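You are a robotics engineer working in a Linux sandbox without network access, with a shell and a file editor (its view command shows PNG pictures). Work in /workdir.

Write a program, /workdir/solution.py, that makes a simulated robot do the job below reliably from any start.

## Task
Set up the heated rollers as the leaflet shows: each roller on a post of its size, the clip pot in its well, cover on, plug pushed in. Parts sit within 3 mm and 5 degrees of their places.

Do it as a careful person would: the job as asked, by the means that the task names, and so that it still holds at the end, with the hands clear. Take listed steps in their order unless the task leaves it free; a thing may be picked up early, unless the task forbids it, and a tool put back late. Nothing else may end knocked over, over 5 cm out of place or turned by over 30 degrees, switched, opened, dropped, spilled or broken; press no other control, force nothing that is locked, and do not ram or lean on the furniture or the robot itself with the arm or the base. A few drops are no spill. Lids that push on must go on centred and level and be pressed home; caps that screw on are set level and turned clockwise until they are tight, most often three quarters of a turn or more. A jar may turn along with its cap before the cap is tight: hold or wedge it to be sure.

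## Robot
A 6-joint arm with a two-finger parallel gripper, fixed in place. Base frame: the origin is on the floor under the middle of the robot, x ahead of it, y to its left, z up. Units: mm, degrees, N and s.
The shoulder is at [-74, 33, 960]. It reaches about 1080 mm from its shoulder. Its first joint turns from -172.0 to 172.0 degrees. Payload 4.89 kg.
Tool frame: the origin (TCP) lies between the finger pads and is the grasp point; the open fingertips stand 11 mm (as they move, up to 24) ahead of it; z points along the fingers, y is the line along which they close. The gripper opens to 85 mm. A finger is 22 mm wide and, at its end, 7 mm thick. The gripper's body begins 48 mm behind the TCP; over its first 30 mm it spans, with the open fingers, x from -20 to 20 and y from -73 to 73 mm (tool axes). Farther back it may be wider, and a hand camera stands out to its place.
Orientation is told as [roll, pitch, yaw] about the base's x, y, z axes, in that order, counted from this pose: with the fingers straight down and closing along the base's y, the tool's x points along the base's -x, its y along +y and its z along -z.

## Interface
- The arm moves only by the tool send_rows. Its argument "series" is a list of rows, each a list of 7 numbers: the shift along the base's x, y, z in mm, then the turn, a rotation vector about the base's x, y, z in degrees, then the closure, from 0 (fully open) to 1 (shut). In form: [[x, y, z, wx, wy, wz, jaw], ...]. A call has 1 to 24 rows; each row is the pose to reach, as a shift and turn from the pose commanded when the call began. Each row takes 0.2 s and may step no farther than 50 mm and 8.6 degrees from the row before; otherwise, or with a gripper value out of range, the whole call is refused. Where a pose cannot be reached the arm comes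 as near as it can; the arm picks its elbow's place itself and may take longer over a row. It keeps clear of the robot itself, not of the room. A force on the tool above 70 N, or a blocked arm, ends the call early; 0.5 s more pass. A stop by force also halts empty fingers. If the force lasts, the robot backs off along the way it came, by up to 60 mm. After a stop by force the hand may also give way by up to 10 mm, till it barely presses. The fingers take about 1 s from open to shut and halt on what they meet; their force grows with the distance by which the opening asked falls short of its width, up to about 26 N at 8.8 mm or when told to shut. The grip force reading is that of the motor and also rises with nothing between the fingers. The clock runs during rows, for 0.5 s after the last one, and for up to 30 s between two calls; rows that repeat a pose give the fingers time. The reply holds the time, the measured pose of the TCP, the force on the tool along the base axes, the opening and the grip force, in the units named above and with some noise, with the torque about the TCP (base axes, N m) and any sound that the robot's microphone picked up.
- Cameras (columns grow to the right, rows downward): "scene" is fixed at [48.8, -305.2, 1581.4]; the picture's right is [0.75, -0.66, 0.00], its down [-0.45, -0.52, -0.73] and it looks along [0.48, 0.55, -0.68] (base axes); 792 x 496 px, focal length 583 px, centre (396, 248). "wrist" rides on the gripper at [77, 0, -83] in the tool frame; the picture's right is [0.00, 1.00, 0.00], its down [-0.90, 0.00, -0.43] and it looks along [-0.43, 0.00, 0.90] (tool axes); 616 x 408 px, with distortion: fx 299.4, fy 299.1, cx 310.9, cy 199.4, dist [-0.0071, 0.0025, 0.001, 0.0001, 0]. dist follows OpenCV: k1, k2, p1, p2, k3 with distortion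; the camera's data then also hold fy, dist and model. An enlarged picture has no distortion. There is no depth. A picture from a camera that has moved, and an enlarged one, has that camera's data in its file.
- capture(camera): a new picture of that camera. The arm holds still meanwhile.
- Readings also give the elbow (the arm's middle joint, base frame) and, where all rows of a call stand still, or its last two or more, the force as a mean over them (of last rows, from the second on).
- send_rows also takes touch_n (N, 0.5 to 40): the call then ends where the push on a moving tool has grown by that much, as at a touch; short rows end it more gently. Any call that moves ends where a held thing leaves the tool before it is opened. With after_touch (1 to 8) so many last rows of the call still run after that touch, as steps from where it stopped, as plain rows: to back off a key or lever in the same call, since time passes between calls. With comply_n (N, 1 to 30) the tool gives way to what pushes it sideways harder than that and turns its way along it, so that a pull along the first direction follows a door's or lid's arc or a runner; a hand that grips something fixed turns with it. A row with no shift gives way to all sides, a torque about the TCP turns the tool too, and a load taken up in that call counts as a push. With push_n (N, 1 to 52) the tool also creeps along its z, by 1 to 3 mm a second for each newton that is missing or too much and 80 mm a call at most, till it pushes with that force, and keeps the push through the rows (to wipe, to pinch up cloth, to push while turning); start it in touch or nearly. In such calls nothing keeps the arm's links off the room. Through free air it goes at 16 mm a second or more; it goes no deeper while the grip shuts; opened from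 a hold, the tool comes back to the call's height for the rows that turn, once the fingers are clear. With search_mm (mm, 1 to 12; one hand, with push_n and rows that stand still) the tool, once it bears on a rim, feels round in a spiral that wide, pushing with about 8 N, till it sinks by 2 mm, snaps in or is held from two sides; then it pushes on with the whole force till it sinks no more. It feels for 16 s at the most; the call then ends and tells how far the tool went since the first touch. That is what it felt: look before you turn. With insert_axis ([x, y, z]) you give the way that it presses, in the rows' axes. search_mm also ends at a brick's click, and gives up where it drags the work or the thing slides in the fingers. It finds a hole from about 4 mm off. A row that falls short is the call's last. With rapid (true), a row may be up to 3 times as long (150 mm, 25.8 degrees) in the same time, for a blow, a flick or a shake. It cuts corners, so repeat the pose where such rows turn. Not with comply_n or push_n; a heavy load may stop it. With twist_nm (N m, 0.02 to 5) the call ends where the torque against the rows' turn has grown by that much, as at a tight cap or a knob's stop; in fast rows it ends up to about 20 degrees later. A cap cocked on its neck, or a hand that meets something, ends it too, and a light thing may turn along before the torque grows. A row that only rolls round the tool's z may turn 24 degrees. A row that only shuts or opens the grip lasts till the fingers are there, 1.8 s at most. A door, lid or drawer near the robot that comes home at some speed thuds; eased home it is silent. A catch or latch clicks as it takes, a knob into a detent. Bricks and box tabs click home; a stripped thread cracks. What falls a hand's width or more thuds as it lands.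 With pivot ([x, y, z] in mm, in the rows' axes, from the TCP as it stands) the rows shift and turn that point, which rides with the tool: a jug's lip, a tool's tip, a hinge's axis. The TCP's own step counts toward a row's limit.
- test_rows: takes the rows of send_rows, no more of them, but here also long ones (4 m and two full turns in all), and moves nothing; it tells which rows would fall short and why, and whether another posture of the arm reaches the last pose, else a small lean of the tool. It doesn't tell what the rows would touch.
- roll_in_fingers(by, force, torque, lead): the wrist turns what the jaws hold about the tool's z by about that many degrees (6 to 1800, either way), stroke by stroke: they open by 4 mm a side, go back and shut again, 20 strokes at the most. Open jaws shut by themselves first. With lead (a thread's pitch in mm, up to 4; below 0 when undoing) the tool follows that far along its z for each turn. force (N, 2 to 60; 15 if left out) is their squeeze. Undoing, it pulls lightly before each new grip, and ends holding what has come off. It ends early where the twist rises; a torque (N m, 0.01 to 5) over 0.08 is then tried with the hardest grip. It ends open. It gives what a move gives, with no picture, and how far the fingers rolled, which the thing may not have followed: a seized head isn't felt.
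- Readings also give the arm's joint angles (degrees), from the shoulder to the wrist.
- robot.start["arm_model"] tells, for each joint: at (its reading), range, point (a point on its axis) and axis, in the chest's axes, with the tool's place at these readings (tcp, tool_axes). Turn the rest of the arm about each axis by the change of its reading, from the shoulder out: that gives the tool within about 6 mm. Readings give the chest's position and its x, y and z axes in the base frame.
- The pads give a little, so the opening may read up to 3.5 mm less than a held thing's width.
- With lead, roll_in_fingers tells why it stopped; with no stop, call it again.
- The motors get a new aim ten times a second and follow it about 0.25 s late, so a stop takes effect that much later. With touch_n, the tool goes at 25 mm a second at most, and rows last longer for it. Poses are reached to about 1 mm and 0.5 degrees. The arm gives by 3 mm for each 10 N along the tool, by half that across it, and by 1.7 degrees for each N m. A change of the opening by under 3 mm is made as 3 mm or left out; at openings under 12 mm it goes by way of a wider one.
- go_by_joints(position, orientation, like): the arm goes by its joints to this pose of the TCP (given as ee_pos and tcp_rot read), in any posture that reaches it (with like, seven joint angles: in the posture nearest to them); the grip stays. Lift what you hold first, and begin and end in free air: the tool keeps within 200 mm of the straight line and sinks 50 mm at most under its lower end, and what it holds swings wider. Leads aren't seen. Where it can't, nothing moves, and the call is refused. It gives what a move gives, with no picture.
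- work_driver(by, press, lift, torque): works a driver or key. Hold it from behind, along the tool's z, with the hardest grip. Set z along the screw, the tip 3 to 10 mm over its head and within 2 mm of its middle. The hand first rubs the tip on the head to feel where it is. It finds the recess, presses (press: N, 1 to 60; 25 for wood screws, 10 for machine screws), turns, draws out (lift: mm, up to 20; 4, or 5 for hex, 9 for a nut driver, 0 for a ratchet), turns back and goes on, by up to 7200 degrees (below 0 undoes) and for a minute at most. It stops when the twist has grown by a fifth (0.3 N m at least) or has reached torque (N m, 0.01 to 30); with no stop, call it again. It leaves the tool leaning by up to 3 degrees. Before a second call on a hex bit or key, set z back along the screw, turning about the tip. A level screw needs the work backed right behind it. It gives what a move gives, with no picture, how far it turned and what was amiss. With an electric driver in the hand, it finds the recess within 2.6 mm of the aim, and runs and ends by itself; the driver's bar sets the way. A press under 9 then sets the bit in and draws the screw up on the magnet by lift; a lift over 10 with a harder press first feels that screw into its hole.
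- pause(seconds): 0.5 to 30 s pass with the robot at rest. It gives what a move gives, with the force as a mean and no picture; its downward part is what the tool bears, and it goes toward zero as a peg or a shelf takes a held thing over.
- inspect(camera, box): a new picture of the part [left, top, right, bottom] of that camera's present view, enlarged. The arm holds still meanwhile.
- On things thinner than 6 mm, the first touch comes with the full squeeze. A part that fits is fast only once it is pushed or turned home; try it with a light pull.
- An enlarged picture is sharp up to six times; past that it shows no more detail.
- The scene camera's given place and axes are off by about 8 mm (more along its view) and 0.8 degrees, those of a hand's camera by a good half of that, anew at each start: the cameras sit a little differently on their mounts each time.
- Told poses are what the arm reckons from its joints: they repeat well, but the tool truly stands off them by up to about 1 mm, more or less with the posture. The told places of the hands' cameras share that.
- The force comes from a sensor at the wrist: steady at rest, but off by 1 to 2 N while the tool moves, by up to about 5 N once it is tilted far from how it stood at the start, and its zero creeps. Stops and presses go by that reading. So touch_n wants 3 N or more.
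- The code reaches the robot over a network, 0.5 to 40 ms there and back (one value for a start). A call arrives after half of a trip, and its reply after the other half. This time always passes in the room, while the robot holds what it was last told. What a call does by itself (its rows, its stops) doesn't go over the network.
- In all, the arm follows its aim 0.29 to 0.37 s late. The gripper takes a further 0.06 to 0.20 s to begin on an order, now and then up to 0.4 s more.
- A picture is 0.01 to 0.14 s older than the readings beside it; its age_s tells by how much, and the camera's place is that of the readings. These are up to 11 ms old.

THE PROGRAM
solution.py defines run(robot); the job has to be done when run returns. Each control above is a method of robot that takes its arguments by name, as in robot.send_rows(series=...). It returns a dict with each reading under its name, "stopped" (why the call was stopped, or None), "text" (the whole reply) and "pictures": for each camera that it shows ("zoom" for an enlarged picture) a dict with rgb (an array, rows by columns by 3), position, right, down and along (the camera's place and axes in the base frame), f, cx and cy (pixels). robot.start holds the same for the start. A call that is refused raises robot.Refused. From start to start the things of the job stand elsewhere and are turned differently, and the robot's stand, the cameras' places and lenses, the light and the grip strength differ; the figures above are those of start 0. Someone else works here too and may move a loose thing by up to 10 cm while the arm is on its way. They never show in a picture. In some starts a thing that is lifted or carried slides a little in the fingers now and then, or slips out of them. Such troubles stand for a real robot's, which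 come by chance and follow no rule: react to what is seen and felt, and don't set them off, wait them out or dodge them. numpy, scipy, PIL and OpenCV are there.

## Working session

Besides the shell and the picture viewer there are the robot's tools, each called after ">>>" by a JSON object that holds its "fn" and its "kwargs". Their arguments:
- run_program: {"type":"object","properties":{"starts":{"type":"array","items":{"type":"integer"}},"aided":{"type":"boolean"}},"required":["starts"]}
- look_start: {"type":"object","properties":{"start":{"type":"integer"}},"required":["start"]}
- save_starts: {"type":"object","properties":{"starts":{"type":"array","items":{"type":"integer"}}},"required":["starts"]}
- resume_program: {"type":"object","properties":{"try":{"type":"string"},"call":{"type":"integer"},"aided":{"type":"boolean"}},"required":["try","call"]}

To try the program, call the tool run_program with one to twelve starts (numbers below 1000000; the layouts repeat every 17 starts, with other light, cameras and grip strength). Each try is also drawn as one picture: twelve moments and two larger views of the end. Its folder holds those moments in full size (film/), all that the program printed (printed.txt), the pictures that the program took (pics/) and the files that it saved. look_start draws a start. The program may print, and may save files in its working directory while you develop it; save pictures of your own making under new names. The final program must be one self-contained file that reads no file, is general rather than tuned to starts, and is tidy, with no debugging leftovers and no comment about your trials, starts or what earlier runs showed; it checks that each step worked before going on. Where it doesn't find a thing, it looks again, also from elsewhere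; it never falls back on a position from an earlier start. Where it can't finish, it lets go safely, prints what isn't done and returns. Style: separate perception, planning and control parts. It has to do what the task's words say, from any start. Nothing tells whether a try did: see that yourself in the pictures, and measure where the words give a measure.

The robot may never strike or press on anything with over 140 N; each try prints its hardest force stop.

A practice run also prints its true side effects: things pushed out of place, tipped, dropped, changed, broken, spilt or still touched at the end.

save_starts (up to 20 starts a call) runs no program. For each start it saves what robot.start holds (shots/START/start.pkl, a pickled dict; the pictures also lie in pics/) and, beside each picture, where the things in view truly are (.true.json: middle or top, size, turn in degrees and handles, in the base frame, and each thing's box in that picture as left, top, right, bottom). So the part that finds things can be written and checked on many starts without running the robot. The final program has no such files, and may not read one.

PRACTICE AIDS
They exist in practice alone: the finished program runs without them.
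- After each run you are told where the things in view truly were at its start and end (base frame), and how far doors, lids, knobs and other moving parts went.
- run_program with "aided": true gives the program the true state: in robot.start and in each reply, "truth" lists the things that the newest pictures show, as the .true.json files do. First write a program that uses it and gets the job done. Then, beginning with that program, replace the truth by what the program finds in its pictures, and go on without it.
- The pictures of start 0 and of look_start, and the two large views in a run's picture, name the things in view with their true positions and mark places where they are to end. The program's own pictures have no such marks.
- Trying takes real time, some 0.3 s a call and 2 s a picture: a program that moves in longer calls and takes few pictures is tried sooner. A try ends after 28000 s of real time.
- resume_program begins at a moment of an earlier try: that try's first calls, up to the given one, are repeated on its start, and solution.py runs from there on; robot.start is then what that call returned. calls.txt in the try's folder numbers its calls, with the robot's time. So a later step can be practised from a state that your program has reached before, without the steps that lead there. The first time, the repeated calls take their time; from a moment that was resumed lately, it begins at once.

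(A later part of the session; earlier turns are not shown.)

View /tmp/ends026.png

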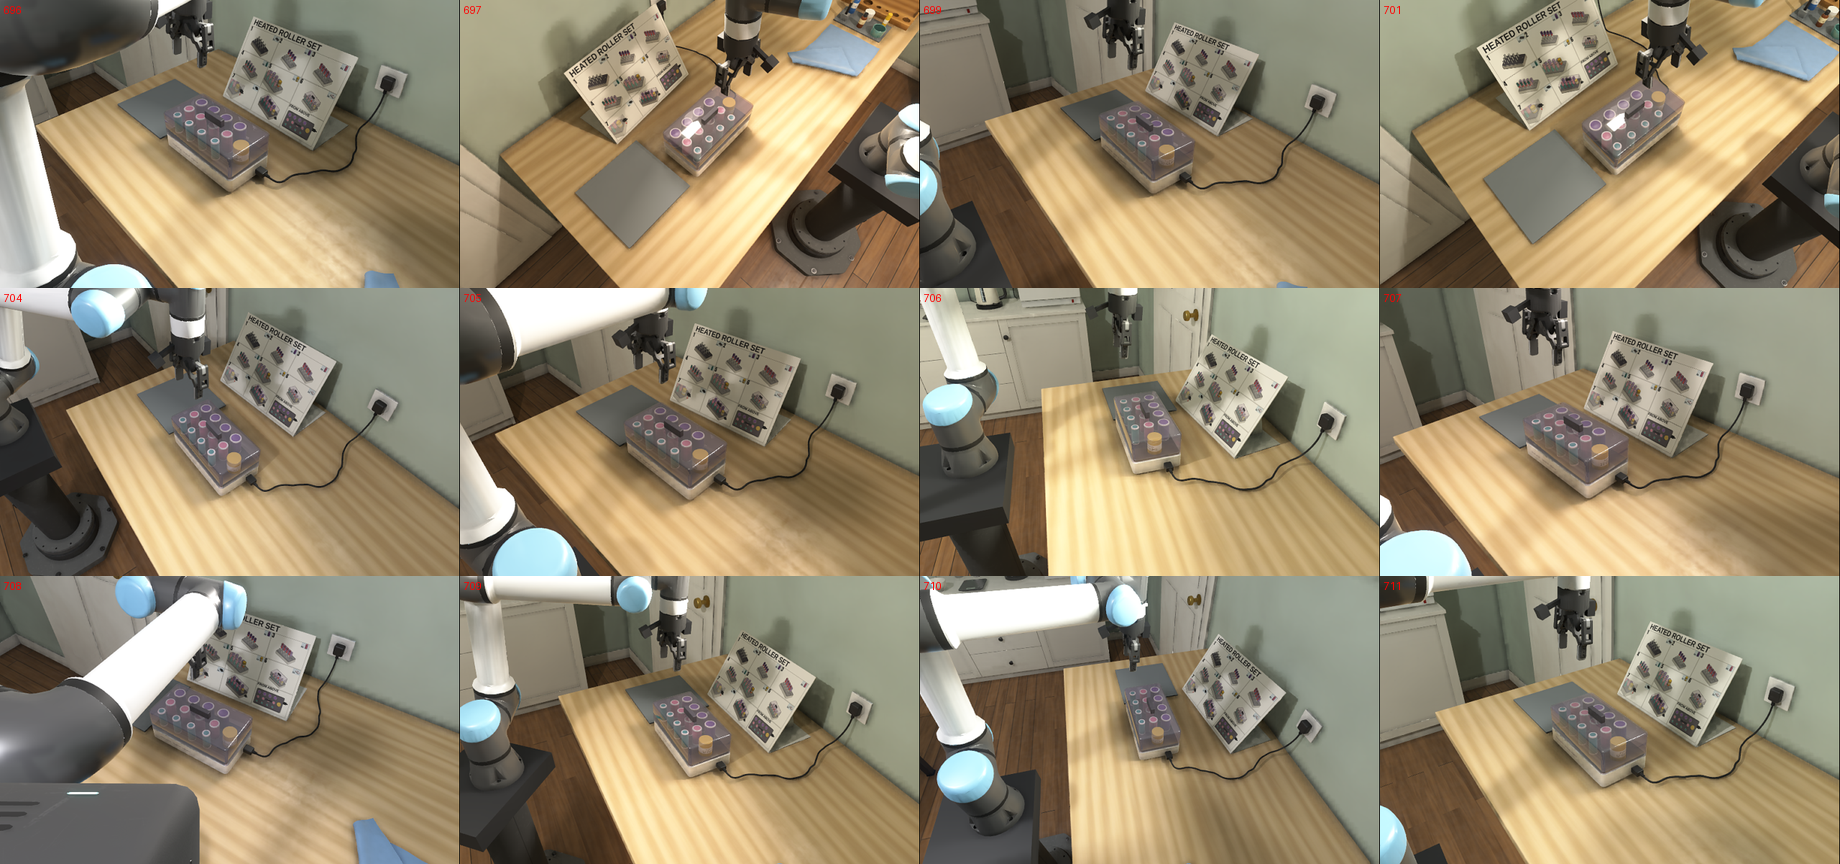

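```bash
cd /workdir && sed -n 1,20p src/a_head.py; cat src/g_scout.py
```

```text
"""Sets up a heated roller set: rollers on their posts, clip pot, cover, plug.

The file has five parts: the sizes of the things, geometry, perception, planning, and control
with the job itself. Lengths are in mm, angles in degrees, poses are 4 x 4 matrices.
"""
import copy
import itertools
import math
from collections import Counter
from contextlib import suppress
from dataclasses import dataclass, field, replace
from functools import cache, cached_property, partial

import cv2
import numpy as np
from scipy.spatial.transform import Rotation

# ======================================================================================
# The things
# ======================================================================================


class Pilot:
    """Takes the hand, with what it holds, along planned routes, and takes pictures."""

    def __init__(self, robot, scene):
        kinematics = Kinematics(robot.start)
        self.hand = Hand(robot, kinematics)
        self.mount = Mount()
        self.lens = View(robot.start["pictures"]["wrist"], self.mount)
        self.planner = Planner(kinematics, inverse(self.hand.pose) @ self.lens.told, scene)
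        self.held = None  # the move under way, while its thing is in the fingers

    @property
    def bulk(self):
        """The opening and the load to plan for."""
        if self.held:
            return self.held.grip.width, self.held.load
        return max(self.hand.opening, FULL_OPENING * (1 - self.hand.closure)), NO_LOAD

    def go(self, route):
        if route is None:
            raise Trouble("there is no free way for the hand")
        self.hand.move(*route)

    def travel(self, goal):
        self.go(self.planner.route(self.hand.pose, goal, *self.bulk))

    def snap(self, point=None, zoom=1.0):
        """A view from where the hand is; with a point, enlarged about that point."""
        box = None
        if point is not None:
            local = carry(inverse(self.hand.pose @ self.planner.camera), point)
            half = self.lens.size / (2 * zoom)
            middle = np.clip(self.lens.centre + self.lens.focal * local[:2] / local[2], half,
                             self.lens.size - half)
            box = [*(middle - half), *(middle + half)]
        return View(self.hand.picture("wrist", box), self.mount, self.hand.pose, self.hand.opening)

    def look_at(self, point, distance, bearing, slant, zoom=None):
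        if not self.held:
            self.hand.aim_fingers(FULL_OPENING)
        self.go(self.planner.route_to_view(self.hand.pose, point, distance, bearing, slant,
                                           *self.bulk))
        return self.snap(point, zoom) if zoom else self.snap()


class Scout:
    """Takes the camera to where it can see, and keeps the scene up to date."""

    # Where to look, one place after the other, in the heater's frame.
    PART_PLACES = ((-320, 30), (-40, -30), (-330, -150), (-400, 150), (0, -170), (-30, 140),
                   (230, 30), (450, -50))
    COVER_PLACES = ((300, 0), (30, 0), (430, 20), (240, 170), (260, -160), (0, -120), (-300, 0))
    PLUG_PLACES = ((220, 110), (270, 0), (420, 20), (240, 170), (260, -160))

    def __init__(self, pilot, scene):
        self.pilot, self.scene = pilot, scene
        self.fresh = False  # nothing was handled since the last survey

    def place(self, x, y, z=0.0):
        return carry(self.scene.heater, (x, y, z))

    def look_from_front(self, point, distance, aside=0.0, slant=20.0):
        return self.pilot.look_at(point, distance, yaw_of(self.scene.heater) - 90 + aside, slant)

    def look_round(self, point):
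        return [self.look_from_front(point, *wish)
                for wish in ((420, 10), (400, 80), (400, -50, 10))]

    # ---- The heater

    def heater_guesses(self):
        """Where the scene camera shows something like the heater; then all round the robot."""
        base = self.pilot.planner.kinematics.origin * (1, 1, 0) + Z * USUAL_TABLE_HEIGHT
        for _ in range(2):
            view = View(self.pilot.hand.picture("scene"), Mount())
            for pose, _ in search_heater(view, base + X * 240, 900, range(0, 360, 4), 6.0, 3):
                outward = pose[:3, 3] - base
                if 300 < np.linalg.norm(outward) < 950:
                    yield pose if pose[:3, 1] @ outward > 0 else pose @ SPINS[12]
        for bearing in (0, 35, 70, -35, -70):
            yield level(base + turn(Z * bearing) @ X * 580, bearing - 90)

    def locate_heater(self):
        """Finds the heater and the camera's mount. Gives the views that showed it."""
        scene = self.scene
        for scene.heater in self.heater_guesses():
            self.pilot.mount.error = np.zeros(6)
            try:
                views = [self.look_from_front(self.place(0, 0, 70), 390)]
            except Trouble:
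                continue
            first = find_heater(views[0], self.place(0, 0), range(0, 360, 4), rise=10)
            if first is None:
                continue
            scene.heater = first
            views += [self.look_from_front(self.place(0, 0, 70), 350, *wish)
                      for wish in ((-80, 30), (80, 10))]
            guesses = [find_heater(view, first[:3, 3], yaw_of(first) + span(8, 4), rise=10)
                       for view in views]
            if all(guess is not None for guess in guesses):
                scene.heater, share = calibrate(views, guesses)
                if share > 0.65:
                    balance_colours(views, scene.heater)
                    return views
        raise GiveUp("the heater was not found")

    def first_look(self):
        scene = self.scene
        near = self.locate_heater()
        end = self.look_from_front(self.place(270, 0, 50), 450, -20, 15)
        around = self.look_round(self.place(*self.PART_PLACES[0], 35))
        scene.heater, share = calibrate([*near, end, *around], [scene.heater] * 7)
        if share < 0.6:
            raise Trouble("the heater was moved")
        scene.mat = find_mat(around, scene.heater)
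        scene.leaflet = find_leaflet(near + around, scene.heater)
        cover, share = search_cover(end, self.place(330, 0), 260)
        scene.loose_cover = cover if share > 0.45 else None
        self.survey(first_views=around)

    def track_heater(self, view):
        """Whether the view shows the heater about where it was. If so, notes just where."""
        scene = self.scene
        pose, share = fit_heater(view, scene.heater, scene.taken, scene.covered)
        if share > 0.4:
            scene.heater = pose
        return share > 0.4

    def review_heater(self):
        """Looks at the heater from above, and seeks it if it was moved. Gives the view."""
        scene = self.scene
        for distance, aside, slant in ((330, 0, 15), (400, 70, 10), (400, -70, 10), (480, 0, 5)):
            view = self.look_from_front(self.place(0, 0, 70), distance, aside, slant)
            if self.track_heater(view):
                return view
            found = find_heater(view, self.place(0, 0), yaw_of(scene.heater) + span(60, 3),
                                scene.taken, scene.covered)
            if found is not None:
                scene.heater = found
                return view
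        raise Trouble("the heater is not to be seen")

    # ---- The rollers and the pot

    def check_seats(self):
        """Forgets the seated parts that two views from above show to be gone."""
        scene, view = self.scene, self.review_heater()
        gone = [seat for seat in scene.taken if is_gone(scene.part_in(seat), view)]
        if gone:
            view = self.look_from_front(self.place(*gone[0].place), 280, 60, 10)
            scene.taken = [seat for seat in scene.taken
                           if seat not in gone or not is_gone(scene.part_in(seat), view)]

    def survey(self, about=None, first_views=None):
        """Checks the loose parts, first about this point, and looks on until none is missing."""
        scene = self.scene
        places = [self.place(*place) for place in self.PART_PLACES]
        if about is not None:
            places.insert(0, about * (1, 1, 0) + Z * scene.table)
        for place in places:
            views, first_views = first_views or self.look_round(place + Z * 35), None
            scene.loose = [part for part in scene.loose if np.linalg.norm(part.centre - place) > 240
                           or verdict_on(part, views, scene.parts) is not False]
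            zone = place + lattice(span(320, 8), span(320, 8), (16, 38, 62, 90, 120))
            zone = zone[points_clearance(zone[:, None], np.zeros(1), scene.backdrop()) > 0]
            for kind in filter(scene.missing, KINDS):
                for part in find_parts(kind, views, scene.missing(kind), scene.parts, zone,
                                       scene.table):
                    scene.add(part)
            if not any(map(scene.missing, KINDS)):
                break
        self.fresh = True

    def examine(self, part):
        """Looks at a part from close by, until it is sure how it lies and which end is its top."""
        scene = self.scene
        side = self.pilot.planner.kinematics.origin - part.centre
        if part.tilt > 5:
            side = part.axis * (-1 if part.tilt < 60 else np.sign(part.axis[:2] @ side[:2]))
        alike = [other for other in scene.parts if other.kind is part.kind and other is not part]
        views, found = [], None
        for aside in (40, -40, 100, -100):
            views.append(self.pilot.look_at(part.centre, 220, bearing_of(side) + aside, 38, 1.6))
            if len(views) > 1:
                found = part_near(Evidence(part.kind, views, alike), part.centre, scene.table)
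                if found is None or found.top_evidence > 150:
                    break
        scene.loose.remove(part)
        if found is None:
            raise Trouble(f"a {part.kind.name} is not where it was seen")
        scene.add(replace(found, examined=True, shuffles=part.shuffles))

    def sight_part(self, part):
        """Looks from where the hand is at the part and its neighbours. Gives the part as seen."""
        scene, view = self.scene, self.pilot.snap()
        near = [other for other in scene.loose if np.linalg.norm(other.centre - part.centre) < 110]
        seen = {other: follow_part(view.hiding(scene.in_front(other, view.eye)), other)
                for other in near}
        verdicts = {other: verdict_on(seen[other], [view], scene.parts) for other in near}
        gone = [other for other in near if verdicts[other] is False and seen[other].score < 0.6]
        if seen[part].score < (0.42 if verdicts[part] else 0.6):
            scene.loose.remove(part)
            raise Trouble(f"a {part.kind.name} is not where it was seen")
        for other in near:
            if other is part or (seen[other].score > 0.6 and verdicts[other]):
                scene.loose[scene.loose.index(other)] = seen[other]
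        known = [other.solid for other in scene.parts] + scene.backdrop()[:1]
        if not self.fresh and (gone or stray_colour(view, part.centre, known) > 150):
            raise Trouble("things about the part were moved")
        return seen[part]

    def confirm_part(self, part):
        """Checks that the part just released sits in its seat, and notes that."""
        scene, view = self.scene, self.pilot.snap()
        seen = fit_part(part.kind, [view.hiding(scene.in_front(part, view.eye))], part.pose,
                        (1.5, 1.5, 3, 2, 2, 0), (4, 2, 1.5))
        if seen.score < 0.45 or gap(seen.pose, part.pose)[0] > 3 or seen.tilt > 4:
            raise Trouble(f"a {part.kind.name} does not sit in its place")
        scene.add(part)

    # ---- The cover and the plug

    def find_cover(self):
        """Looks for the cover; unless it plainly stands on the table, from three sides."""
        scene = self.scene
        places = [self.place(*place) for place in self.COVER_PLACES]
        if scene.loose_cover is not None:
            places.insert(0, scene.loose_cover[:3, 3] * (1, 1, 0) + Z * scene.table)
        for place in places:
            views = [self.look_from_front(place + Z * 50, 420, 0, 15)]
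            scene.loose_cover, share = search_cover(views[0], place, 260)
            if share > 0.6 and not scene.cover_over_heater:
                return
            scene.loose_cover = None
            views += [self.look_from_front(place + Z * 100, 380, aside) for aside in (70, -60)]
            pose, share = search_tilted_cover(views, place)
            if share > 0.45:
                scene.loose_cover = pose
                return
        raise Trouble("the cover is not to be seen")

    def find_plug(self):
        scene = self.scene
        places = [self.place(*place) for place in self.PLUG_PLACES]
        if scene.loose_plug is not None:
            places.insert(0, scene.loose_plug[:3, 3] - Z * PLUG_HALF[2])
        for place in places:
            pose, share = search_plug(self.look_from_front(place, 300, 45, 15), place, 170)
            if share > 0.6:
                scene.loose_plug = pose
                return
        raise Trouble("the plug is not to be seen")

    def sight_thing(self, move, pose):
        """Looks from where the hand is at the cover or the plug. Gives its pose as seen."""
        view = self.pilot.snap()
        seen, share = fit_outline([view], move.handling.outline, pose, (5, 5, 1, 0, 0, 4),
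                                  (10, 5, 2.5, 1.5))
        if share < 0.35:
            raise Trouble(f"the {move.handling.name} is not where it was seen")
        return toward_expected(view, seen, pose, move.pick[:3, 3], 2.0)

    def check_hold(self, view, move):
        """Notes how the thing now sits in the fingers; it may have slid or swung between them."""
        pose, share = fit_held(view, move.handling.outline, view.tool @ inverse(move.grip.tool),
                               move.handling.swing)
        if share < 0.35:
            raise Trouble(f"the {move.handling.name} has shifted in the fingers")
        move.grip = Grip(inverse(pose) @ view.tool, move.grip.width)

    def shows_cover_on(self, view, slack=0.0):
        seat = self.scene.cover_seat
        pose, share = fit_outline([view], cover_outline, seat, (2, 2, 3, 1, 2, 1), (6, 3, 2))
        distance, angle = gap(pose, seat)
        return (share > 0.45 and angle < 1.5 + slack and distance < 4.5 + slack
                and pose[2, 3] - seat[2, 3] < 2.5 + slack)

    def confirm_cover(self):
        """Checks that the cover just released lies level in its seat, and notes that."""
        scene = self.scene
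        scene.covered = self.shows_cover_on(self.pilot.snap())
        if not scene.covered:
            scene.loose_cover = scene.cover_seat
            raise Trouble("the cover does not sit in its place")

    def review_cover(self):
        """Checks from close by that the cover is still on."""
        scene = self.scene
        handle = cover_handle(scene.cover_seat).pose[:3, 3]
        for distance, aside in ((200, 90), (200, -90), (240, 50), (240, -50)):
            if self.shows_cover_on(self.look_from_front(handle, distance, aside, 25), 2.5):
                return
        scene.covered, scene.loose_cover = False, scene.cover_seat
        raise Trouble("the cover has left its place")

    def look_at_inlet(self):
        """A view of the inlet. Where the hand only gets near that side, it goes on from there."""
        for aside in (-25, -25, 0):
            view = self.pilot.look_at(self.place(*INLET) + Z * 40, 290,
                                      yaw_of(self.scene.heater) + aside, 38)
            if shows_inlet(view, self.scene.heater):
                break
        if not self.track_heater(view):
            self.review_heater()
        return view

    def plug_is_in(self):
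        """Whether the plug's body is seen to lie against the heater. Notes that."""
        scene, view = self.scene, self.look_at_inlet()
        pose, share = fit_outline([view], partial(plug_outline, with_nose=False), scene.plug_seat,
                                  (4, 2, 0.3, 0, 0, 3), (6, 3, 1.5))
        scene.plugged = bool(share > 0.35 and gap(pose, scene.plug_seat)[0] < 3)
        return scene.plugged
```

```bash
cd /workdir && grep -nE '^\s*#|"""|  # ' solution.py | sed -n 1,400p | cut -c1-150 | grep -iE "start|run |runs|try|tries|earlier|seen in|found that|showed|tuned|hack|layout" ; python3 -m pyflakes solution.py 2>&1 | head; grep -nE "^(class|def) " solution.py | cut -c1-90 | head -100
```

```text
103:# Geometry
460:    """Points on a thing's edges in its own frame: the way the edge runs, the way out across
1302:        """Poses from start (left out) to goal, turning the way round that the wrist allows."""
1657:        """Waypoints from start to goal for the hand and what it holds, or None.
2085:        """Finds the heater and the camera's mount. Gives the views that showed it."""
python3.13: No module named pyflakes
24:class Kind:
62:class Seat:
94:class Trouble(Exception):
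98:class GiveUp(Exception):
109:def unit(v):
114:def angle_between(a, b):
118:def wrap(angle):
122:def ramp(value, nought, one):
126:def turn(vector):
131:def turn_vector(rotation):
135:def turn_onto(a, b):
143:def frame(position=(0, 0, 0), rotation=None):
151:def level(position, yaw):
155:def bearing_of(direction):
159:def yaw_of(pose):
163:def inverse(pose):
167:def carry(pose, points):
171:def shifted(pose, shift):
175:def nudged(pose, step):
180:def gap(a, b):
186:def ring(radius, height=0.0, count=24):
191:def lattice(xs, ys, zs):
198:def tool_rotation(yaw, pitch=0.0):
203:def fingertip_reach(opening):
208:def finger_balls(opening):
220:def body_balls(opening):
240:def hand_balls(opening):
245:class Box:
262:class Cylinder:
284:class Part:
318:def axis_frame(centre, axis):
322:def cover_shell(pose):
326:def cover_handle(pose):
334:class Mount:
343:class View:
459:class Outline:
528:class Edges:
543:def find_edges(view, outline, pose, reach, least=4.0):
570:def solve_robustly(errors, count, spread):
587:def fit_outline(views, outline_of, pose, leeway, reaches, pivot=None):
617:class Plan:
671:def contrast_across(views, layer_of, outline, poses, offset, full):
687:def poses_about(pose, xs, ys, yaws):
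694:def span(reach, step):
698:def warmth(view):
703:def lightness(view):
707:def post_tops():
712:def deck_outline(spacing=8.0):
716:def heater_outline(view, pose):
725:def inlet_outline():
730:def shows_inlet(view, heater):
734:def fit_heater(view, heater, taken, covered, leeway=(3, 3, 0, 0, 0, 1.5), reaches=(9, 
750:def finger_outline(view, pose):
763:def search_heater(view, centre, half, yaws, step, count=1):
780:def find_heater(view, centre, yaws, taken=(), covered=False, rise=0.0):
794:def balance_colours(views, heater):
804:def fingers_in_camera(views):
816:def calibrate(views, guesses):
850:def part_outline(kind, view, pose):
888:def coloured_patches(kind):
908:class Evidence:
994:def depth_below(kind, axes):
1000:def fit_part(kind, views, pose, leeway=(4, 4, 4, 8, 8, 0), reaches=(3, 2, 1.5)):
1005:def label_vote(view, pose):
1020:def top_vote(kind, views, pose):
1043:def resolve_part(kind, views, pose, leeway=(4, 4, 4, 8, 8, 0)):
1053:def part_near(evidence, place, floor):
1071:def find_parts(kind, views, count, known, zone, floor):
1091:def follow_part(view, part):
1099:def verdict_on(part, views, others):
1107:def is_gone(part, view):
1117:def stray_colour(view, place, solids):
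1124:def cover_outline(view, pose):
1134:def search_cover(view, centre, half):
1154:def search_tilted_cover(views, centre):
1164:def plug_outline(view, pose, with_nose=True):
1175:def search_plug(view, centre, half):
1195:def find_mat(views, heater):
1210:def leaflet_corners():
1216:def find_leaflet(views, heater):
1231:def toward_expected(view, seen, expected, anchor, height_weight):
1239:def fit_held(view, outline_of, expected, swing):
1253:class Kinematics:
1321:def clearance(poses, balls, solids, floor=None, limit=40.0):
1327:def points_clearance(points, radii, solids, floor=None, limit=40.0):
1344:class Scene:
1470:class Grip:
1498:class Handling:
1511:def as_balls(points, radius=0.0):
1516:def part_handling(kind):
1537:def cover_handling():
1551:def plug_handling():
1567:class Move:
1614:class Planner:
1876:class Hand:
2002:class Pilot:
2047:class Scout:
2317:class Job:
2591:def run(robot):
```

>>> {"fn": "run_program", "kwargs": {"starts": [1021,1023,1025,1026,1035,1020,1027,1034,1036,1029,1032,1028], "aided": false}}

```text
start 1021: the program ran to its end; ended at 389 s after 243 calls; force stops 0; side effects: none; picture: runs/027_start1021/film.png
truly, at the start (base frame, mm): large hair roller middle [716.0, 453.0, 779.0], turned -52.0 degrees; large hair roller middle [682.0, 358.0, 779.0], turned -90.0 degrees; large hair roller middle [550.0, 291.0, 779.0], turned -90.0 degrees; large hair roller middle [616.0, 291.0, 779.0], turned -90.0 degrees; medium hair roller middle [452.0, 412.0, 771.0], turned 99.0 degrees; medium hair roller middle [616.0, 224.0, 779.0], turned -90.0 degrees; medium hair roller middle [682.0, 224.0, 779.0], turned -90.0 degrees; medium hair roller middle [616.0, 358.0, 779.0], turned -90.0 degrees; small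 hair roller middle [527.0, 341.0, 779.0], turned -46.0 degrees; small hair roller middle [550.0, 224.0, 779.0], turned -90.0 degrees; small hair roller middle [740.0, 341.0, 779.0], turned -150.0 degrees; small hair roller middle [682.0, 291.0, 779.0], turned -90.0 degrees; clip pot middle [742.0, 200.0, 778.0], turned 93.0 degrees; roller cover middle [605.0, -380.0, 791.0], turned -7.0 degrees; heater plug middle [754.0, -210.0, 748.0], turned 90.0 degrees; roller heater middle [605.0, 10.0, 793.0], turned -90.0 degrees
truly, at the end (base frame, mm): large hair roller middle [651.0, 123.0, 829.0], turned -90.0 degrees; large hair roller middle [651.0, 67.0, 829.0], turned -120.0 degrees; large hair roller middle [651.0, 12.0, 829.0], turned -120.0 degrees; large hair roller middle [651.0, -45.0, 829.0], turned -90.0 degrees; medium hair roller middle [602.0, 123.0, 829.0], turned 53.0 degrees; medium hair roller middle [602.0, 67.0, 829.0], turned -105.0 degrees; medium hair roller middle [602.0, -45.0, 829.0], turned -90.0 degrees; medium hair roller middle [602.0, 11.0, 829.0], turned -135.0 degrees; small hair roller middle [557.0, -44.0, 829.0], turned -76.0 degrees; small hair roller middle [557.0, 123.0, 829.0], turned -105.0 degrees; small hair roller middle [557.0, 67.0, 829.0], turned 180.0 degrees; small hair roller middle [557.0, 11.0, 829.0], turned -120.0 degrees; clip pot middle [605.0, -98.0, 820.0], turned 63.0 degrees; roller cover middle [605.0, 9.0, 841.0], turned 90.0 degrees; heater plug middle [635.0, -144.0, 764.0], turned 1.0 degrees; roller heater middle [605.0, 10.0, 793.0], turned -90.0 degrees
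Done: rollers and pot seated, cover on, plug in.

start 1023: the program ran to its end; ended at 398 s after 249 calls; force stops 0; side effects: none; picture: runs/027_start1023/film.png
truly, at the start (base frame, mm): large hair roller middle [701.0, 528.0, 779.0], turned 11.0 degrees; large hair roller middle [632.0, 659.0, 779.0], turned -90.0 degrees; large hair roller middle [500.0, 592.0, 779.0], turned -90.0 degrees; large hair roller middle [566.0, 592.0, 779.0], turned -90.0 degrees; medium hair roller middle [409.0, 734.0, 771.0], turned -130.0 degrees; medium hair roller middle [566.0, 525.0, 779.0], turned -90.0 degrees; medium hair roller middle [647.0, 561.0, 779.0], turned 172.0 degrees; medium hair roller middle [566.0, 659.0, 779.0], turned -90.0 degrees; small hair roller middle [500.0, 659.0, 779.0], turned -90.0 degrees; small hair roller middle [500.0, 525.0, 779.0], turned -90.0 degrees; small hair roller middle [616.0, 752.0, 779.0], turned 4.0 degrees; small hair roller middle [554.0, 473.0, 775.0], turned -89.0 degrees; clip pot middle [705.0, 596.0, 778.0], turned 176.0 degrees; roller cover middle [507.0, -74.0, 791.0], turned 8.0 degrees; heater plug middle [703.0, 90.0, 748.0], turned 90.0 degrees; roller heater middle [555.0, 310.0, 793.0], turned -90.0 degrees
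truly, at the end (base frame, mm): large hair roller middle [601.0, 368.0, 829.0], turned 11.0 degrees; large hair roller middle [601.0, 424.0, 829.0], turned -105.0 degrees; large hair roller middle [601.0, 311.0, 829.0], turned -120.0 degrees; large hair roller middle [601.0, 256.0, 829.0], turned -90.0 degrees; medium hair roller middle [552.0, 367.0, 829.0], turned -160.0 degrees; medium hair roller middle [552.0, 423.0, 829.0], turned -105.0 degrees; medium hair roller middle [551.0, 255.0, 829.0], turned 172.0 degrees; medium hair roller middle [552.0, 312.0, 829.0], turned -120.0 degrees; small hair roller middle [507.0, 312.0, 829.0], turned -120.0 degrees; small hair roller middle [507.0, 255.0, 829.0], turned -105.0 degrees; small hair roller middle [507.0, 367.0, 829.0], turned -11.0 degrees; small hair roller middle [507.0, 423.0, 829.0], turned -24.0 degrees; clip pot middle [556.0, 202.0, 820.0], turned 146.0 degrees; roller cover middle [555.0, 311.0, 841.0], turned 90.0 degrees; heater plug middle [585.0, 157.0, 764.0], turned 0.0 degrees; roller heater middle [555.0, 310.0, 793.0], turned -90.0 degrees
Done: rollers and pot seated, cover on, plug in.

start 1025: the program ran to its end; ended at 433 s after 263 calls; force stops 0; side effects: none; picture: runs/027_start1025/film.png
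truly, at the start (base frame, mm): large hair roller middle [576.0, 571.0, 779.0], turned 141.0 degrees; large hair roller middle [632.0, 508.0, 779.0], turned -90.0 degrees; large hair roller middle [500.0, 441.0, 779.0], turned -90.0 degrees; large hair roller middle [566.0, 441.0, 779.0], turned -90.0 degrees; medium hair roller middle [315.0, 571.0, 771.0], turned 84.0 degrees; medium hair roller middle [566.0, 374.0, 779.0], turned -90.0 degrees; medium hair roller middle [632.0, 374.0, 779.0], turned -90.0 degrees; medium hair roller middle [566.0, 508.0, 779.0], turned -90.0 degrees; small hair roller middle [500.0, 508.0, 779.0], turned -90.0 degrees; small hair roller middle [493.0, 389.0, 779.0], turned -156.0 degrees; small hair roller middle [691.0, 570.0, 779.0], turned -134.0 degrees; small hair roller middle [655.0, 437.0, 779.0], turned 129.0 degrees; clip pot middle [704.0, 491.0, 778.0], turned -93.0 degrees; roller cover middle [627.0, -190.0, 791.0], turned 8.0 degrees; heater plug middle [704.0, -60.0, 748.0], turned 90.0 degrees
truly, at the end (base frame, mm): large hair roller middle [601.0, 161.0, 829.0], turned 95.0 degrees; large hair roller middle [601.0, 105.0, 829.0], turned -90.0 degrees; large hair roller middle [601.0, 273.0, 829.0], turned -120.0 degrees; large hair roller middle [601.0, 217.0, 829.0], turned -75.0 degrees; medium hair roller middle [552.0, 218.0, 829.0], turned 24.0 degrees; medium hair roller middle [552.0, 105.0, 829.0], turned -120.0 degrees; medium hair roller middle [552.0, 273.0, 829.0], turned -105.0 degrees; medium hair roller middle [552.0, 161.0, 829.0], turned -120.0 degrees; small hair roller middle [507.0, 217.0, 829.0], turned -120.0 degrees; small hair roller middle [507.0, 273.0, 829.0], turned -172.0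 degrees; small hair roller middle [507.0, 162.0, 829.0], turned -164.0 degrees; small hair roller middle [507.0, 105.0, 829.0], turned 99.0 degrees; clip pot middle [556.0, 52.0, 820.0], turned -168.0 degrees; roller cover middle [555.0, 161.0, 841.0], turned 90.0 degrees; heater plug middle [585.0, 7.0, 764.0], turned 0.0 degrees; roller heater middle [555.0, 160.0, 793.0], turned -90.0 degrees
Looking again: the fingers did not close on the large roller.
Done: rollers and pot seated, cover on, plug in.

start 1026: the program ran to its end; ended at 432 s after 262 calls; force stops 0; side effects: none; picture: runs/027_start1026/film.png
truly, at the start (base frame, mm): large hair roller middle [688.0, 561.0, 779.0], turned -91.0 degrees; large hair roller middle [644.0, 484.0, 779.0], turned -71.0 degrees; large hair roller middle [498.0, 433.0, 779.0], turned -90.0 degrees; large hair roller middle [564.0, 433.0, 779.0], turned -90.0 degrees; medium hair roller middle [475.0, 584.0, 779.0], turned -31.0 degrees; medium hair roller middle [564.0, 366.0, 779.0], turned -90.0 degrees; medium hair roller middle [625.0, 379.0, 779.0], turned 48.0 degrees; medium hair roller middle [565.0, 500.0, 779.0], turned -90.0 degrees; small hair roller middle [499.0, 500.0, 779.0], turned -90.0 degrees; small hair roller middle [498.0, 366.0, 779.0], turned -90.0 degrees; small hair roller middle [563.0, 555.0, 779.0], turned 19.0 degrees; small hair roller middle [630.0, 432.0, 779.0], turned -90.0 degrees; clip pot middle [751.0, 340.0, 774.0], turned -94.0 degrees; roller cover middle [493.0, -182.0, 791.0], turned 105.0 degrees; heater plug middle [704.0, -60.0, 748.0], turned 90.0 degrees
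truly, at the end (base frame, mm): large hair roller middle [601.0, 161.0, 829.0], turned -120.0 degrees; large hair roller middle [601.0, 218.0, 829.0], turned -57.0 degrees; large hair roller middle [601.0, 273.0, 829.0], turned -138.0 degrees; large hair roller middle [601.0, 105.0, 829.0], turned -90.0 degrees; medium hair roller middle [552.0, 217.0, 829.0], turned -61.0 degrees; medium hair roller middle [552.0, 105.0, 829.0], turned -91.0 degrees; medium hair roller middle [552.0, 161.0, 829.0], turned 48.0 degrees; medium hair roller middle [552.0, 273.0, 829.0], turned -120.0 degrees; small hair roller middle [506.0, 273.0, 829.0], turned -120.0 degrees; small hair roller middle [507.0, 105.0, 829.0], turned -120.0 degrees; small hair roller middle [507.0, 217.0, 829.0], turned -11.0 degrees; small hair roller middle [507.0, 161.0, 829.0], turned -120.0 degrees; clip pot middle [555.0, 52.0, 820.0], turned -113.0 degrees; roller cover middle [555.0, 161.0, 841.0], turned -90.0 degrees; heater plug middle [585.0, 7.0, 764.0], turned 0.0 degrees; roller heater middle [555.0, 160.0, 793.0], turned -90.0 degrees
Looking again: the fingers did not close on the large roller.
Done: rollers and pot seated, cover on, plug in.

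start 1035: the program ran to its end; ended at 518 s after 321 calls; force stops 0; side effects: none; picture: runs/027_start1035/film.png
truly, at the start (base frame, mm): large hair roller middle [687.0, 795.0, 779.0], turned -22.0 degrees; large hair roller middle [673.0, 709.0, 779.0], turned -87.0 degrees; large hair roller middle [545.0, 634.0, 779.0], turned -87.0 degrees; large hair roller middle [611.0, 638.0, 779.0], turned -87.0 degrees; medium hair roller middle [417.0, 775.0, 771.0], turned -146.0 degrees; medium hair roller middle [614.0, 571.0, 779.0], turned -87.0 degrees; medium hair roller middle [669.0, 578.0, 779.0], turned 107.0 degrees; medium hair roller middle [607.0, 705.0, 779.0], turned -87.0 degrees; small hair roller middle [541.0, 701.0, 779.0], turned -87.0 degrees; small hair roller middle [557.0, 579.0, 779.0], turned 178.0 degrees; small hair roller middle [769.0, 679.0, 779.0], turned 85.0 degrees; small hair roller middle [677.0, 642.0, 779.0], turned -87.0 degrees; clip pot middle [781.0, 566.0, 778.0], turned -28.0 degrees; roller cover middle [604.0, -20.0, 791.0], turned -22.0 degrees; heater plug middle [754.0, 140.0, 748.0], turned 90.0 degrees; roller heater middle [605.0, 360.0, 793.0], turned -90.0 degrees
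truly, at the end (base frame, mm): large hair roller middle [703.0, 767.0, 779.0], turned -23.0 degrees; large hair roller middle [651.0, 417.0, 829.0], turned -132.0 degrees; large hair roller middle [651.0, 305.0, 829.0], turned -131.0 degrees; large hair roller middle [650.0, 361.0, 829.0], turned -87.0 degrees; medium hair roller middle [602.0, 417.0, 829.0], turned -176.0 degrees; medium hair roller middle [602.0, 361.0, 829.0], turned -72.0 degrees; medium hair roller middle [602.0, 305.0, 829.0], turned 121.0 degrees; medium hair roller middle [601.0, 473.0, 829.0], turned -132.0 degrees; small hair roller middle [557.0, 417.0, 829.0], turned -102.0 degrees; small hair roller middle [557.0, 361.0, 829.0], turned 164.0 degrees; small hair roller middle [558.0, 473.0, 829.0], turned 85.0 degrees; small hair roller middle [557.0, 305.0, 829.0], turned -101.0 degrees; clip pot middle [605.0, 252.0, 820.0], turned -13.0 degrees; roller cover middle [604.0, -20.0, 791.0], turned -22.0 degrees; heater plug middle [754.0, 140.0, 748.0], turned 90.0 degrees; roller heater middle [605.0, 360.0, 793.0], turned -90.0 degrees
Looking again: a large roller is not where it was seen.
Looking again: no large roller can be taken.
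Looking again: no large roller can be taken.
Looking again: no large roller can be taken.
Looking again: no large roller can be taken.
Looking again: no large roller can be taken.
Looking again: no large roller can be taken.
Looking again: no large roller can be taken.
Looking again: no large roller can be taken.
Looking again: no large roller can be taken.
Looking again: no large roller can be taken.
Looking again: no large roller can be taken.
Looking again: no large roller can be taken.
Not done, as too many steps failed: 1 x large roller, cover, plug.

start 1020: the program ran to its end; ended at 495 s after 294 calls; force stops 0; side effects: none; picture: runs/027_start1020/film.png
truly, at the start (base frame, mm): large hair roller middle [594.0, 748.0, 779.0], turned 125.0 degrees; large hair roller middle [632.0, 658.0, 779.0], turned -90.0 degrees; large hair roller middle [500.0, 591.0, 779.0], turned -90.0 degrees; large hair roller middle [583.0, 577.0, 779.0], turned 86.0 degrees; medium hair roller middle [380.0, 695.0, 771.0], turned -53.0 degrees; medium hair roller middle [572.0, 509.0, 779.0], turned 31.0 degrees; medium hair roller middle [645.0, 512.0, 779.0], turned -155.0 degrees; medium hair roller middle [566.0, 658.0, 779.0], turned -90.0 degrees; small hair roller middle [500.0, 658.0, 779.0], turned -90.0 degrees; small hair roller middle [510.0, 497.0, 779.0], turned 36.0 degrees; small hair roller middle [769.0, 667.0, 752.0], turned 89.0 degrees; small hair roller middle [632.0, 591.0, 779.0], turned -90.0 degrees; clip pot middle [708.0, 521.0, 778.0], turned -90.0 degrees; roller cover middle [561.0, -45.0, 791.0], turned 2.0 degrees; heater plug middle [704.0, 90.0, 748.0], turned 90.0 degrees
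truly, at the end (base frame, mm): large hair roller middle [601.0, 423.0, 829.0], turned 94.0 degrees; large hair roller middle [601.0, 368.0, 829.0], turned -120.0 degrees; large hair roller middle [601.0, 312.0, 829.0], turned -120.0 degrees; large hair roller middle [601.0, 255.0, 829.0], turned 71.0 degrees; medium hair roller middle [552.0, 367.0, 829.0], turned -83.0 degrees; medium hair roller middle [552.0, 423.0, 829.0], turned 44.0 degrees; medium hair roller middle [552.0, 311.0, 829.0], turned -170.0 degrees; medium hair roller middle [551.0, 255.0, 829.0], turned -90.0 degrees; small hair roller middle [507.0, 312.0, 829.0], turned -120.0 degrees; small hair roller middle [507.0, 255.0, 829.0], turned 19.0 degrees; small hair roller middle [507.0, 423.0, 829.0], turned 72.0 degrees; small hair roller middle [507.0, 367.0, 829.0], turned -105.0 degrees; clip pot middle [555.0, 203.0, 820.0], turned -120.0 degrees; roller cover middle [555.0, 311.0, 841.0], turned -90.0 degrees; heater plug middle [585.0, 157.0, 764.0], turned 0.0 degrees; roller heater middle [555.0, 310.0, 793.0], turned -90.0 degrees
Looking again: a move ended early (stopped in row 3: the held thing left the tool; the commanded pose is now the measured one).
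Done: rollers and pot seated, cover on, plug in.

start 1027: the program ran to its end; ended at 510 s after 310 calls; force stops 0; side effects: none; picture: runs/027_start1027/film.png
truly, at the start (base frame, mm): large hair roller middle [669.0, -72.0, 779.0], turned -143.0 degrees; large hair roller middle [682.0, -141.0, 779.0], turned -90.0 degrees; large hair roller middle [538.0, -195.0, 779.0], turned 103.0 degrees; large hair roller middle [616.0, -208.0, 779.0], turned -90.0 degrees; medium hair roller middle [467.0, -105.0, 771.0], turned 61.0 degrees; medium hair roller middle [603.0, -322.0, 776.0], turned -85.0 degrees; medium hair roller middle [707.0, -292.0, 779.0], turned -173.0 degrees; medium hair roller middle [600.0, -262.0, 779.0], turned -9.0 degrees; small hair roller middle [610.0, -153.0, 779.0], turned -50.0 degrees; small hair roller middle [530.0, -276.0, 779.0], turned -3.0 degrees; small hair roller middle [749.0, -50.0, 779.0], turned 172.0 degrees; small hair roller middle [559.0, -326.0, 775.0], turned -103.0 degrees; clip pot middle [750.0, -200.0, 778.0], turned 65.0 degrees; roller cover middle [671.0, -838.0, 791.0], turned 178.0 degrees; heater plug middle [754.0, -710.0, 748.0], turned 90.0 degrees; roller heater middle [605.0, -490.0, 793.0], turned -90.0 degrees
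truly, at the end (base frame, mm): large hair roller middle [651.0, -545.0, 829.0], turned -151.0 degrees; large hair roller middle [651.0, -433.0, 829.0], turned -120.0 degrees; large hair roller middle [651.0, -488.0, 829.0], turned 90.0 degrees; large hair roller middle [651.0, -377.0, 829.0], turned -89.0 degrees; medium hair roller middle [602.0, -489.0, 829.0], turned 45.0 degrees; medium hair roller middle [602.0, -377.0, 829.0], turned 19.0 degrees; medium hair roller middle [603.0, -545.0, 829.0], turned -172.0 degrees; medium hair roller middle [602.0, -433.0, 829.0], turned -24.0 degrees; small hair roller middle [557.0, -488.0, 829.0], turned -80.0 degrees; small hair roller middle [557.0, -433.0, 829.0], turned -18.0 degrees; small hair roller middle [557.0, -544.0, 829.0], turned 141.0 degrees; small hair roller middle [557.0, -377.0, 829.0], turned -43.0 degrees; clip pot middle [605.0, -598.0, 820.0], turned 20.0 degrees; roller cover middle [606.0, -490.0, 841.0], turned 90.0 degrees; heater plug middle [635.0, -643.0, 764.0], turned 0.0 degrees; roller heater middle [605.0, -490.0, 793.0], turned -90.0 degrees
Looking again: the fingers did not close on the large roller.
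Done: rollers and pot seated, cover on, plug in.

start 1034: the program ran to its end; ended at 646 s after 353 calls; force stops 0; side effects: none; picture: runs/027_start1034/film.png
truly, at the start (base frame, mm): large hair roller middle [784.0, 750.0, 758.0], turned -3.0 degrees; large hair roller middle [726.0, 592.0, 779.0], turned -2.0 degrees; large hair roller middle [600.0, 541.0, 779.0], turned -90.0 degrees; large hair roller middle [666.0, 541.0, 779.0], turned -90.0 degrees; medium hair roller middle [534.0, 680.0, 756.0], turned 88.0 degrees; medium hair roller middle [662.0, 428.0, 777.0], turned -6.0 degrees; medium hair roller middle [747.0, 447.0, 779.0], turned -133.0 degrees; medium hair roller middle [666.0, 608.0, 779.0], turned -90.0 degrees; small hair roller middle [606.0, 599.0, 779.0], turned 44.0 degrees; small hair roller middle [600.0, 474.0, 779.0], turned -90.0 degrees; small hair roller middle [717.0, 747.0, 752.0], turned 3.0 degrees; small hair roller middle [732.0, 541.0, 779.0], turned -90.0 degrees; clip pot middle [807.0, 569.0, 778.0], turned -95.0 degrees; roller cover middle [612.0, -79.0, 791.0], turned -71.0 degrees; heater plug middle [804.0, 40.0, 748.0], turned 90.0 degrees; roller heater middle [655.0, 260.0, 793.0], turned -90.0 degrees
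truly, at the end (base frame, mm): large hair roller middle [701.0, 373.0, 829.0], turned -27.0 degrees; large hair roller middle [701.0, 261.0, 829.0], turned 0.0 degrees; large hair roller middle [701.0, 318.0, 829.0], turned -90.0 degrees; large hair roller middle [701.0, 205.0, 829.0], turned -90.0 degrees; medium hair roller middle [652.0, 373.0, 829.0], turned -44.0 degrees; medium hair roller middle [652.0, 261.0, 829.0], turned 46.0 degrees; medium hair roller middle [652.0, 317.0, 829.0], turned -133.0 degrees; medium hair roller middle [651.0, 205.0, 829.0], turned -90.0 degrees; small hair roller middle [607.0, 261.0, 829.0], turned 14.0 degrees; small hair roller middle [607.0, 317.0, 829.0], turned -105.0 degrees; small hair roller middle [607.0, 373.0, 829.0], turned 8.0 degrees; small hair roller middle [607.0, 206.0, 829.0], turned -105.0 degrees; clip pot middle [655.0, 153.0, 820.0], turned -169.0 degrees; roller cover middle [655.0, 261.0, 841.0], turned 90.0 degrees; heater plug middle [685.0, 106.0, 764.0], turned 1.0 degrees; roller heater middle [655.0, 260.0, 793.0], turned -90.0 degrees
Looking again: the medium roller has shifted in the fingers.
Done: rollers and pot seated, cover on, plug in.

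start 1036: the program ran to its end; ended at 615 s after 330 calls; force stops 0; side effects: none; picture: runs/027_start1036/film.png
truly, at the start (base frame, mm): large hair roller middle [528.0, 847.0, 758.0], turned 5.0 degrees; large hair roller middle [616.0, 704.0, 779.0], turned 176.0 degrees; large hair roller middle [440.0, 620.0, 758.0], turned -98.0 degrees; large hair roller middle [566.0, 641.0, 779.0], turned -90.0 degrees; medium hair roller middle [418.0, 775.0, 771.0], turned 70.0 degrees; medium hair roller middle [566.0, 574.0, 779.0], turned -90.0 degrees; medium hair roller middle [632.0, 574.0, 779.0], turned -90.0 degrees; medium hair roller middle [551.0, 707.0, 779.0], turned 163.0 degrees; small hair roller middle [500.0, 708.0, 779.0], turned -90.0 degrees; small hair roller middle [503.0, 546.0, 779.0], turned -62.0 degrees; small hair roller middle [694.0, 500.0, 752.0], turned 178.0 degrees; small hair roller middle [650.0, 642.0, 779.0], turned 93.0 degrees; clip pot middle [720.0, 729.0, 778.0], turned -70.0 degrees; roller cover middle [571.0, -38.0, 791.0], turned -5.0 degrees; heater plug middle [704.0, 140.0, 748.0], turned 90.0 degrees
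truly, at the end (base frame, mm): large hair roller middle [601.0, 473.0, 829.0], turned 141.0 degrees; large hair roller middle [601.0, 361.0, 829.0], turned 147.0 degrees; large hair roller middle [601.0, 417.0, 829.0], turned 157.0 degrees; large hair roller middle [601.0, 306.0, 829.0], turned -90.0 degrees; medium hair roller middle [552.0, 361.0, 829.0], turned 40.0 degrees; medium hair roller middle [552.0, 417.0, 829.0], turned -105.0 degrees; medium hair roller middle [552.0, 305.0, 829.0], turned -105.0 degrees; medium hair roller middle [552.0, 474.0, 829.0], turned 148.0 degrees; small hair roller middle [507.0, 305.0, 829.0], turned -120.0 degrees; small hair roller middle [507.0, 361.0, 829.0], turned -77.0 degrees; small hair roller middle [507.0, 473.0, 829.0], turned -17.0 degrees; small hair roller middle [507.0, 417.0, 829.0], turned 78.0 degrees; clip pot middle [555.0, 252.0, 820.0], turned -100.0 degrees; roller cover middle [554.0, 360.0, 841.0], turned 90.0 degrees; heater plug middle [585.0, 206.0, 764.0], turned 1.0 degrees; roller heater middle [555.0, 360.0, 793.0], turned -90.0 degrees
Done: rollers and pot seated, cover on, plug in.

start 1029: the program ran to its end; ended at 435 s after 268 calls; force stops 0; side effects: none; picture: runs/027_start1029/film.png
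truly, at the start (base frame, mm): large hair roller middle [765.0, 442.0, 779.0], turned -162.0 degrees; large hair roller middle [708.0, 353.0, 779.0], turned 164.0 degrees; large hair roller middle [540.0, 294.0, 779.0], turned 44.0 degrees; large hair roller middle [616.0, 292.0, 779.0], turned -90.0 degrees; medium hair roller middle [371.0, 410.0, 771.0], turned 56.0 degrees; medium hair roller middle [616.0, 225.0, 779.0], turned -90.0 degrees; medium hair roller middle [692.0, 212.0, 779.0], turned 21.0 degrees; medium hair roller middle [616.0, 359.0, 779.0], turned -90.0 degrees; small hair roller middle [550.0, 359.0, 779.0], turned -90.0 degrees; small hair roller middle [550.0, 225.0, 779.0], turned -90.0 degrees; small hair roller middle [680.0, 497.0, 752.0], turned 1.0 degrees; small hair roller middle [667.0, 277.0, 779.0], turned 149.0 degrees; clip pot middle [546.0, 458.0, 778.0], turned -176.0 degrees; roller cover middle [607.0, -377.0, 791.0], turned 12.0 degrees; heater plug middle [754.0, -210.0, 748.0], turned 90.0 degrees; roller heater middle [605.0, 10.0, 793.0], turned -90.0 degrees
truly, at the end (base frame, mm): large hair roller middle [651.0, 68.0, 829.0], turned 168.0 degrees; large hair roller middle [651.0, 124.0, 829.0], turned 134.0 degrees; large hair roller middle [651.0, 11.0, 829.0], turned 14.0 degrees; large hair roller middle [652.0, -45.0, 829.0], turned -90.0 degrees; medium hair roller middle [602.0, 68.0, 829.0], turned 10.0 degrees; medium hair roller middle [602.0, 12.0, 829.0], turned -111.0 degrees; medium hair roller middle [602.0, -45.0, 829.0], turned 21.0 degrees; medium hair roller middle [602.0, 124.0, 829.0], turned -120.0 degrees; small hair roller middle [557.0, -44.0, 829.0], turned -120.0 degrees; small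 hair roller middle [557.0, 67.0, 829.0], turned -104.0 degrees; small hair roller middle [557.0, 124.0, 829.0], turned -45.0 degrees; small hair roller middle [557.0, 12.0, 829.0], turned 119.0 degrees; clip pot middle [605.0, -97.0, 820.0], turned 124.0 degrees; roller cover middle [604.0, 10.0, 841.0], turned 90.0 degrees; heater plug middle [636.0, -143.0, 764.0], turned 1.0 degrees; roller heater middle [605.0, 10.0, 793.0], turned -90.0 degrees
Done: rollers and pot seated, cover on, plug in.

start 1032: the program ran to its end; ended at 428 s after 265 calls; force stops 0; side effects: none; picture: runs/027_start1032/film.png
truly, at the start (base frame, mm): large hair roller middle [283.0, 692.0, 779.0], turned 12.0 degrees; large hair roller middle [370.0, 665.0, 779.0], turned -45.0 degrees; large hair roller middle [304.0, 559.0, 779.0], turned 23.0 degrees; large hair roller middle [383.0, 566.0, 779.0], turned 39.0 degrees; medium hair roller middle [221.0, 630.0, 779.0], turned 27.0 degrees; medium hair roller middle [454.0, 581.0, 779.0], turned -143.0 degrees; medium hair roller middle [499.0, 537.0, 776.0], turned -151.0 degrees; medium hair roller middle [324.0, 618.0, 779.0], turned -45.0 degrees; small hair roller middle [409.0, 495.0, 779.0], turned 116.0 degrees; small hair roller middle [341.0, 427.0, 752.0], turned -41.0 degrees; small hair roller middle [409.0, 697.0, 779.0], turned -94.0 degrees; small hair roller middle [419.0, 640.0, 779.0], turned 63.0 degrees; clip pot middle [371.0, 782.0, 778.0], turned -54.0 degrees; roller cover middle [780.0, 90.0, 791.0], turned -141.0 degrees; heater plug middle [823.0, 314.0, 748.0], turned 135.0 degrees; roller heater middle [562.0, 364.0, 793.0], turned -45.0 degrees
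truly, at the end (base frame, mm): large hair roller middle [554.0, 437.0, 829.0], turned -18.0 degrees; large hair roller middle [594.0, 398.0, 829.0], turned -75.0 degrees; large hair roller middle [634.0, 358.0, 829.0], turned 9.0 degrees; large hair roller middle [514.0, 477.0, 829.0], turned 24.0 degrees; medium hair roller middle [519.0, 402.0, 829.0], turned -3.0 degrees; medium hair roller middle [599.0, 323.0, 829.0], turned -143.0 degrees; medium hair roller middle [480.0, 442.0, 829.0], turned -72.0 degrees; medium hair roller middle [559.0, 363.0, 829.0], turned -90.0 degrees; small hair roller middle [488.0, 371.0, 829.0], turned 101.0 degrees; small hair roller middle [448.0, 410.0, 829.0], turned 78.0 degrees; small hair roller middle [527.0, 331.0, 829.0], turned -122.0 degrees; small hair roller middle [567.0, 291.0, 829.0], turned 47.0 degrees; clip pot middle [638.0, 288.0, 820.0], turned -128.0 degrees; roller cover middle [562.0, 365.0, 841.0], turned 135.0 degrees; heater plug middle [692.0, 277.0, 764.0], turned 45.0 degrees; roller heater middle [562.0, 364.0, 793.0], turned -45.0 degrees
Done: rollers and pot seated, cover on, plug in.

start 1028: the program ran to its end; ended at 464 s after 271 calls; force stops 0; side effects: none; picture: runs/027_start1028/film.png
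truly, at the start (base frame, mm): large hair roller middle [731.0, 533.0, 779.0], turned -30.0 degrees; large hair roller middle [632.0, 559.0, 779.0], turned -90.0 degrees; large hair roller middle [500.0, 492.0, 779.0], turned -90.0 degrees; large hair roller middle [566.0, 492.0, 779.0], turned -90.0 degrees; medium hair roller middle [435.0, 640.0, 771.0], turned 40.0 degrees; medium hair roller middle [549.0, 400.0, 779.0], turned -22.0 degrees; medium hair roller middle [632.0, 392.0, 779.0], turned -33.0 degrees; medium hair roller middle [566.0, 559.0, 779.0], turned -90.0 degrees; small hair roller middle [499.0, 540.0, 779.0], turned -115.0 degrees; small hair roller middle [490.0, 412.0, 779.0], turned 118.0 degrees; small hair roller middle [709.0, 434.0, 779.0], turned 13.0 degrees; small hair roller middle [632.0, 492.0, 779.0], turned -90.0 degrees; clip pot middle [704.0, 714.0, 762.0], turned 171.0 degrees; roller cover middle [533.0, -126.0, 791.0], turned -97.0 degrees; heater plug middle [704.0, -10.0, 748.0], turned 90.0 degrees; roller heater middle [555.0, 210.0, 793.0], turned -90.0 degrees
truly, at the end (base frame, mm): large hair roller middle [601.0, 156.0, 829.0], turned -30.0 degrees; large hair roller middle [601.0, 212.0, 829.0], turned -120.0 degrees; large hair roller middle [601.0, 324.0, 829.0], turned -90.0 degrees; large hair roller middle [601.0, 268.0, 829.0], turned -119.0 degrees; medium hair roller middle [551.0, 267.0, 829.0], turned 10.0 degrees; medium hair roller middle [552.0, 156.0, 829.0], turned -21.0 degrees; medium hair roller middle [552.0, 323.0, 829.0], turned -2.0 degrees; medium hair roller middle [552.0, 212.0, 829.0], turned -136.0 degrees; small hair roller middle [506.0, 324.0, 829.0], turned -130.0 degrees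; small hair roller middle [507.0, 268.0, 829.0], turned 104.0 degrees; small hair roller middle [507.0, 212.0, 829.0], turned -3.0 degrees; small hair roller middle [507.0, 156.0, 829.0], turned -104.0 degrees; clip pot middle [555.0, 103.0, 820.0], turned -127.0 degrees; roller cover middle [555.0, 211.0, 841.0], turned -90.0 degrees; heater plug middle [585.0, 57.0, 764.0], turned 1.0 degrees; roller heater middle [555.0, 210.0, 793.0], turned -90.0 degrees
Done: rollers and pot seated, cover on, plug in.
```

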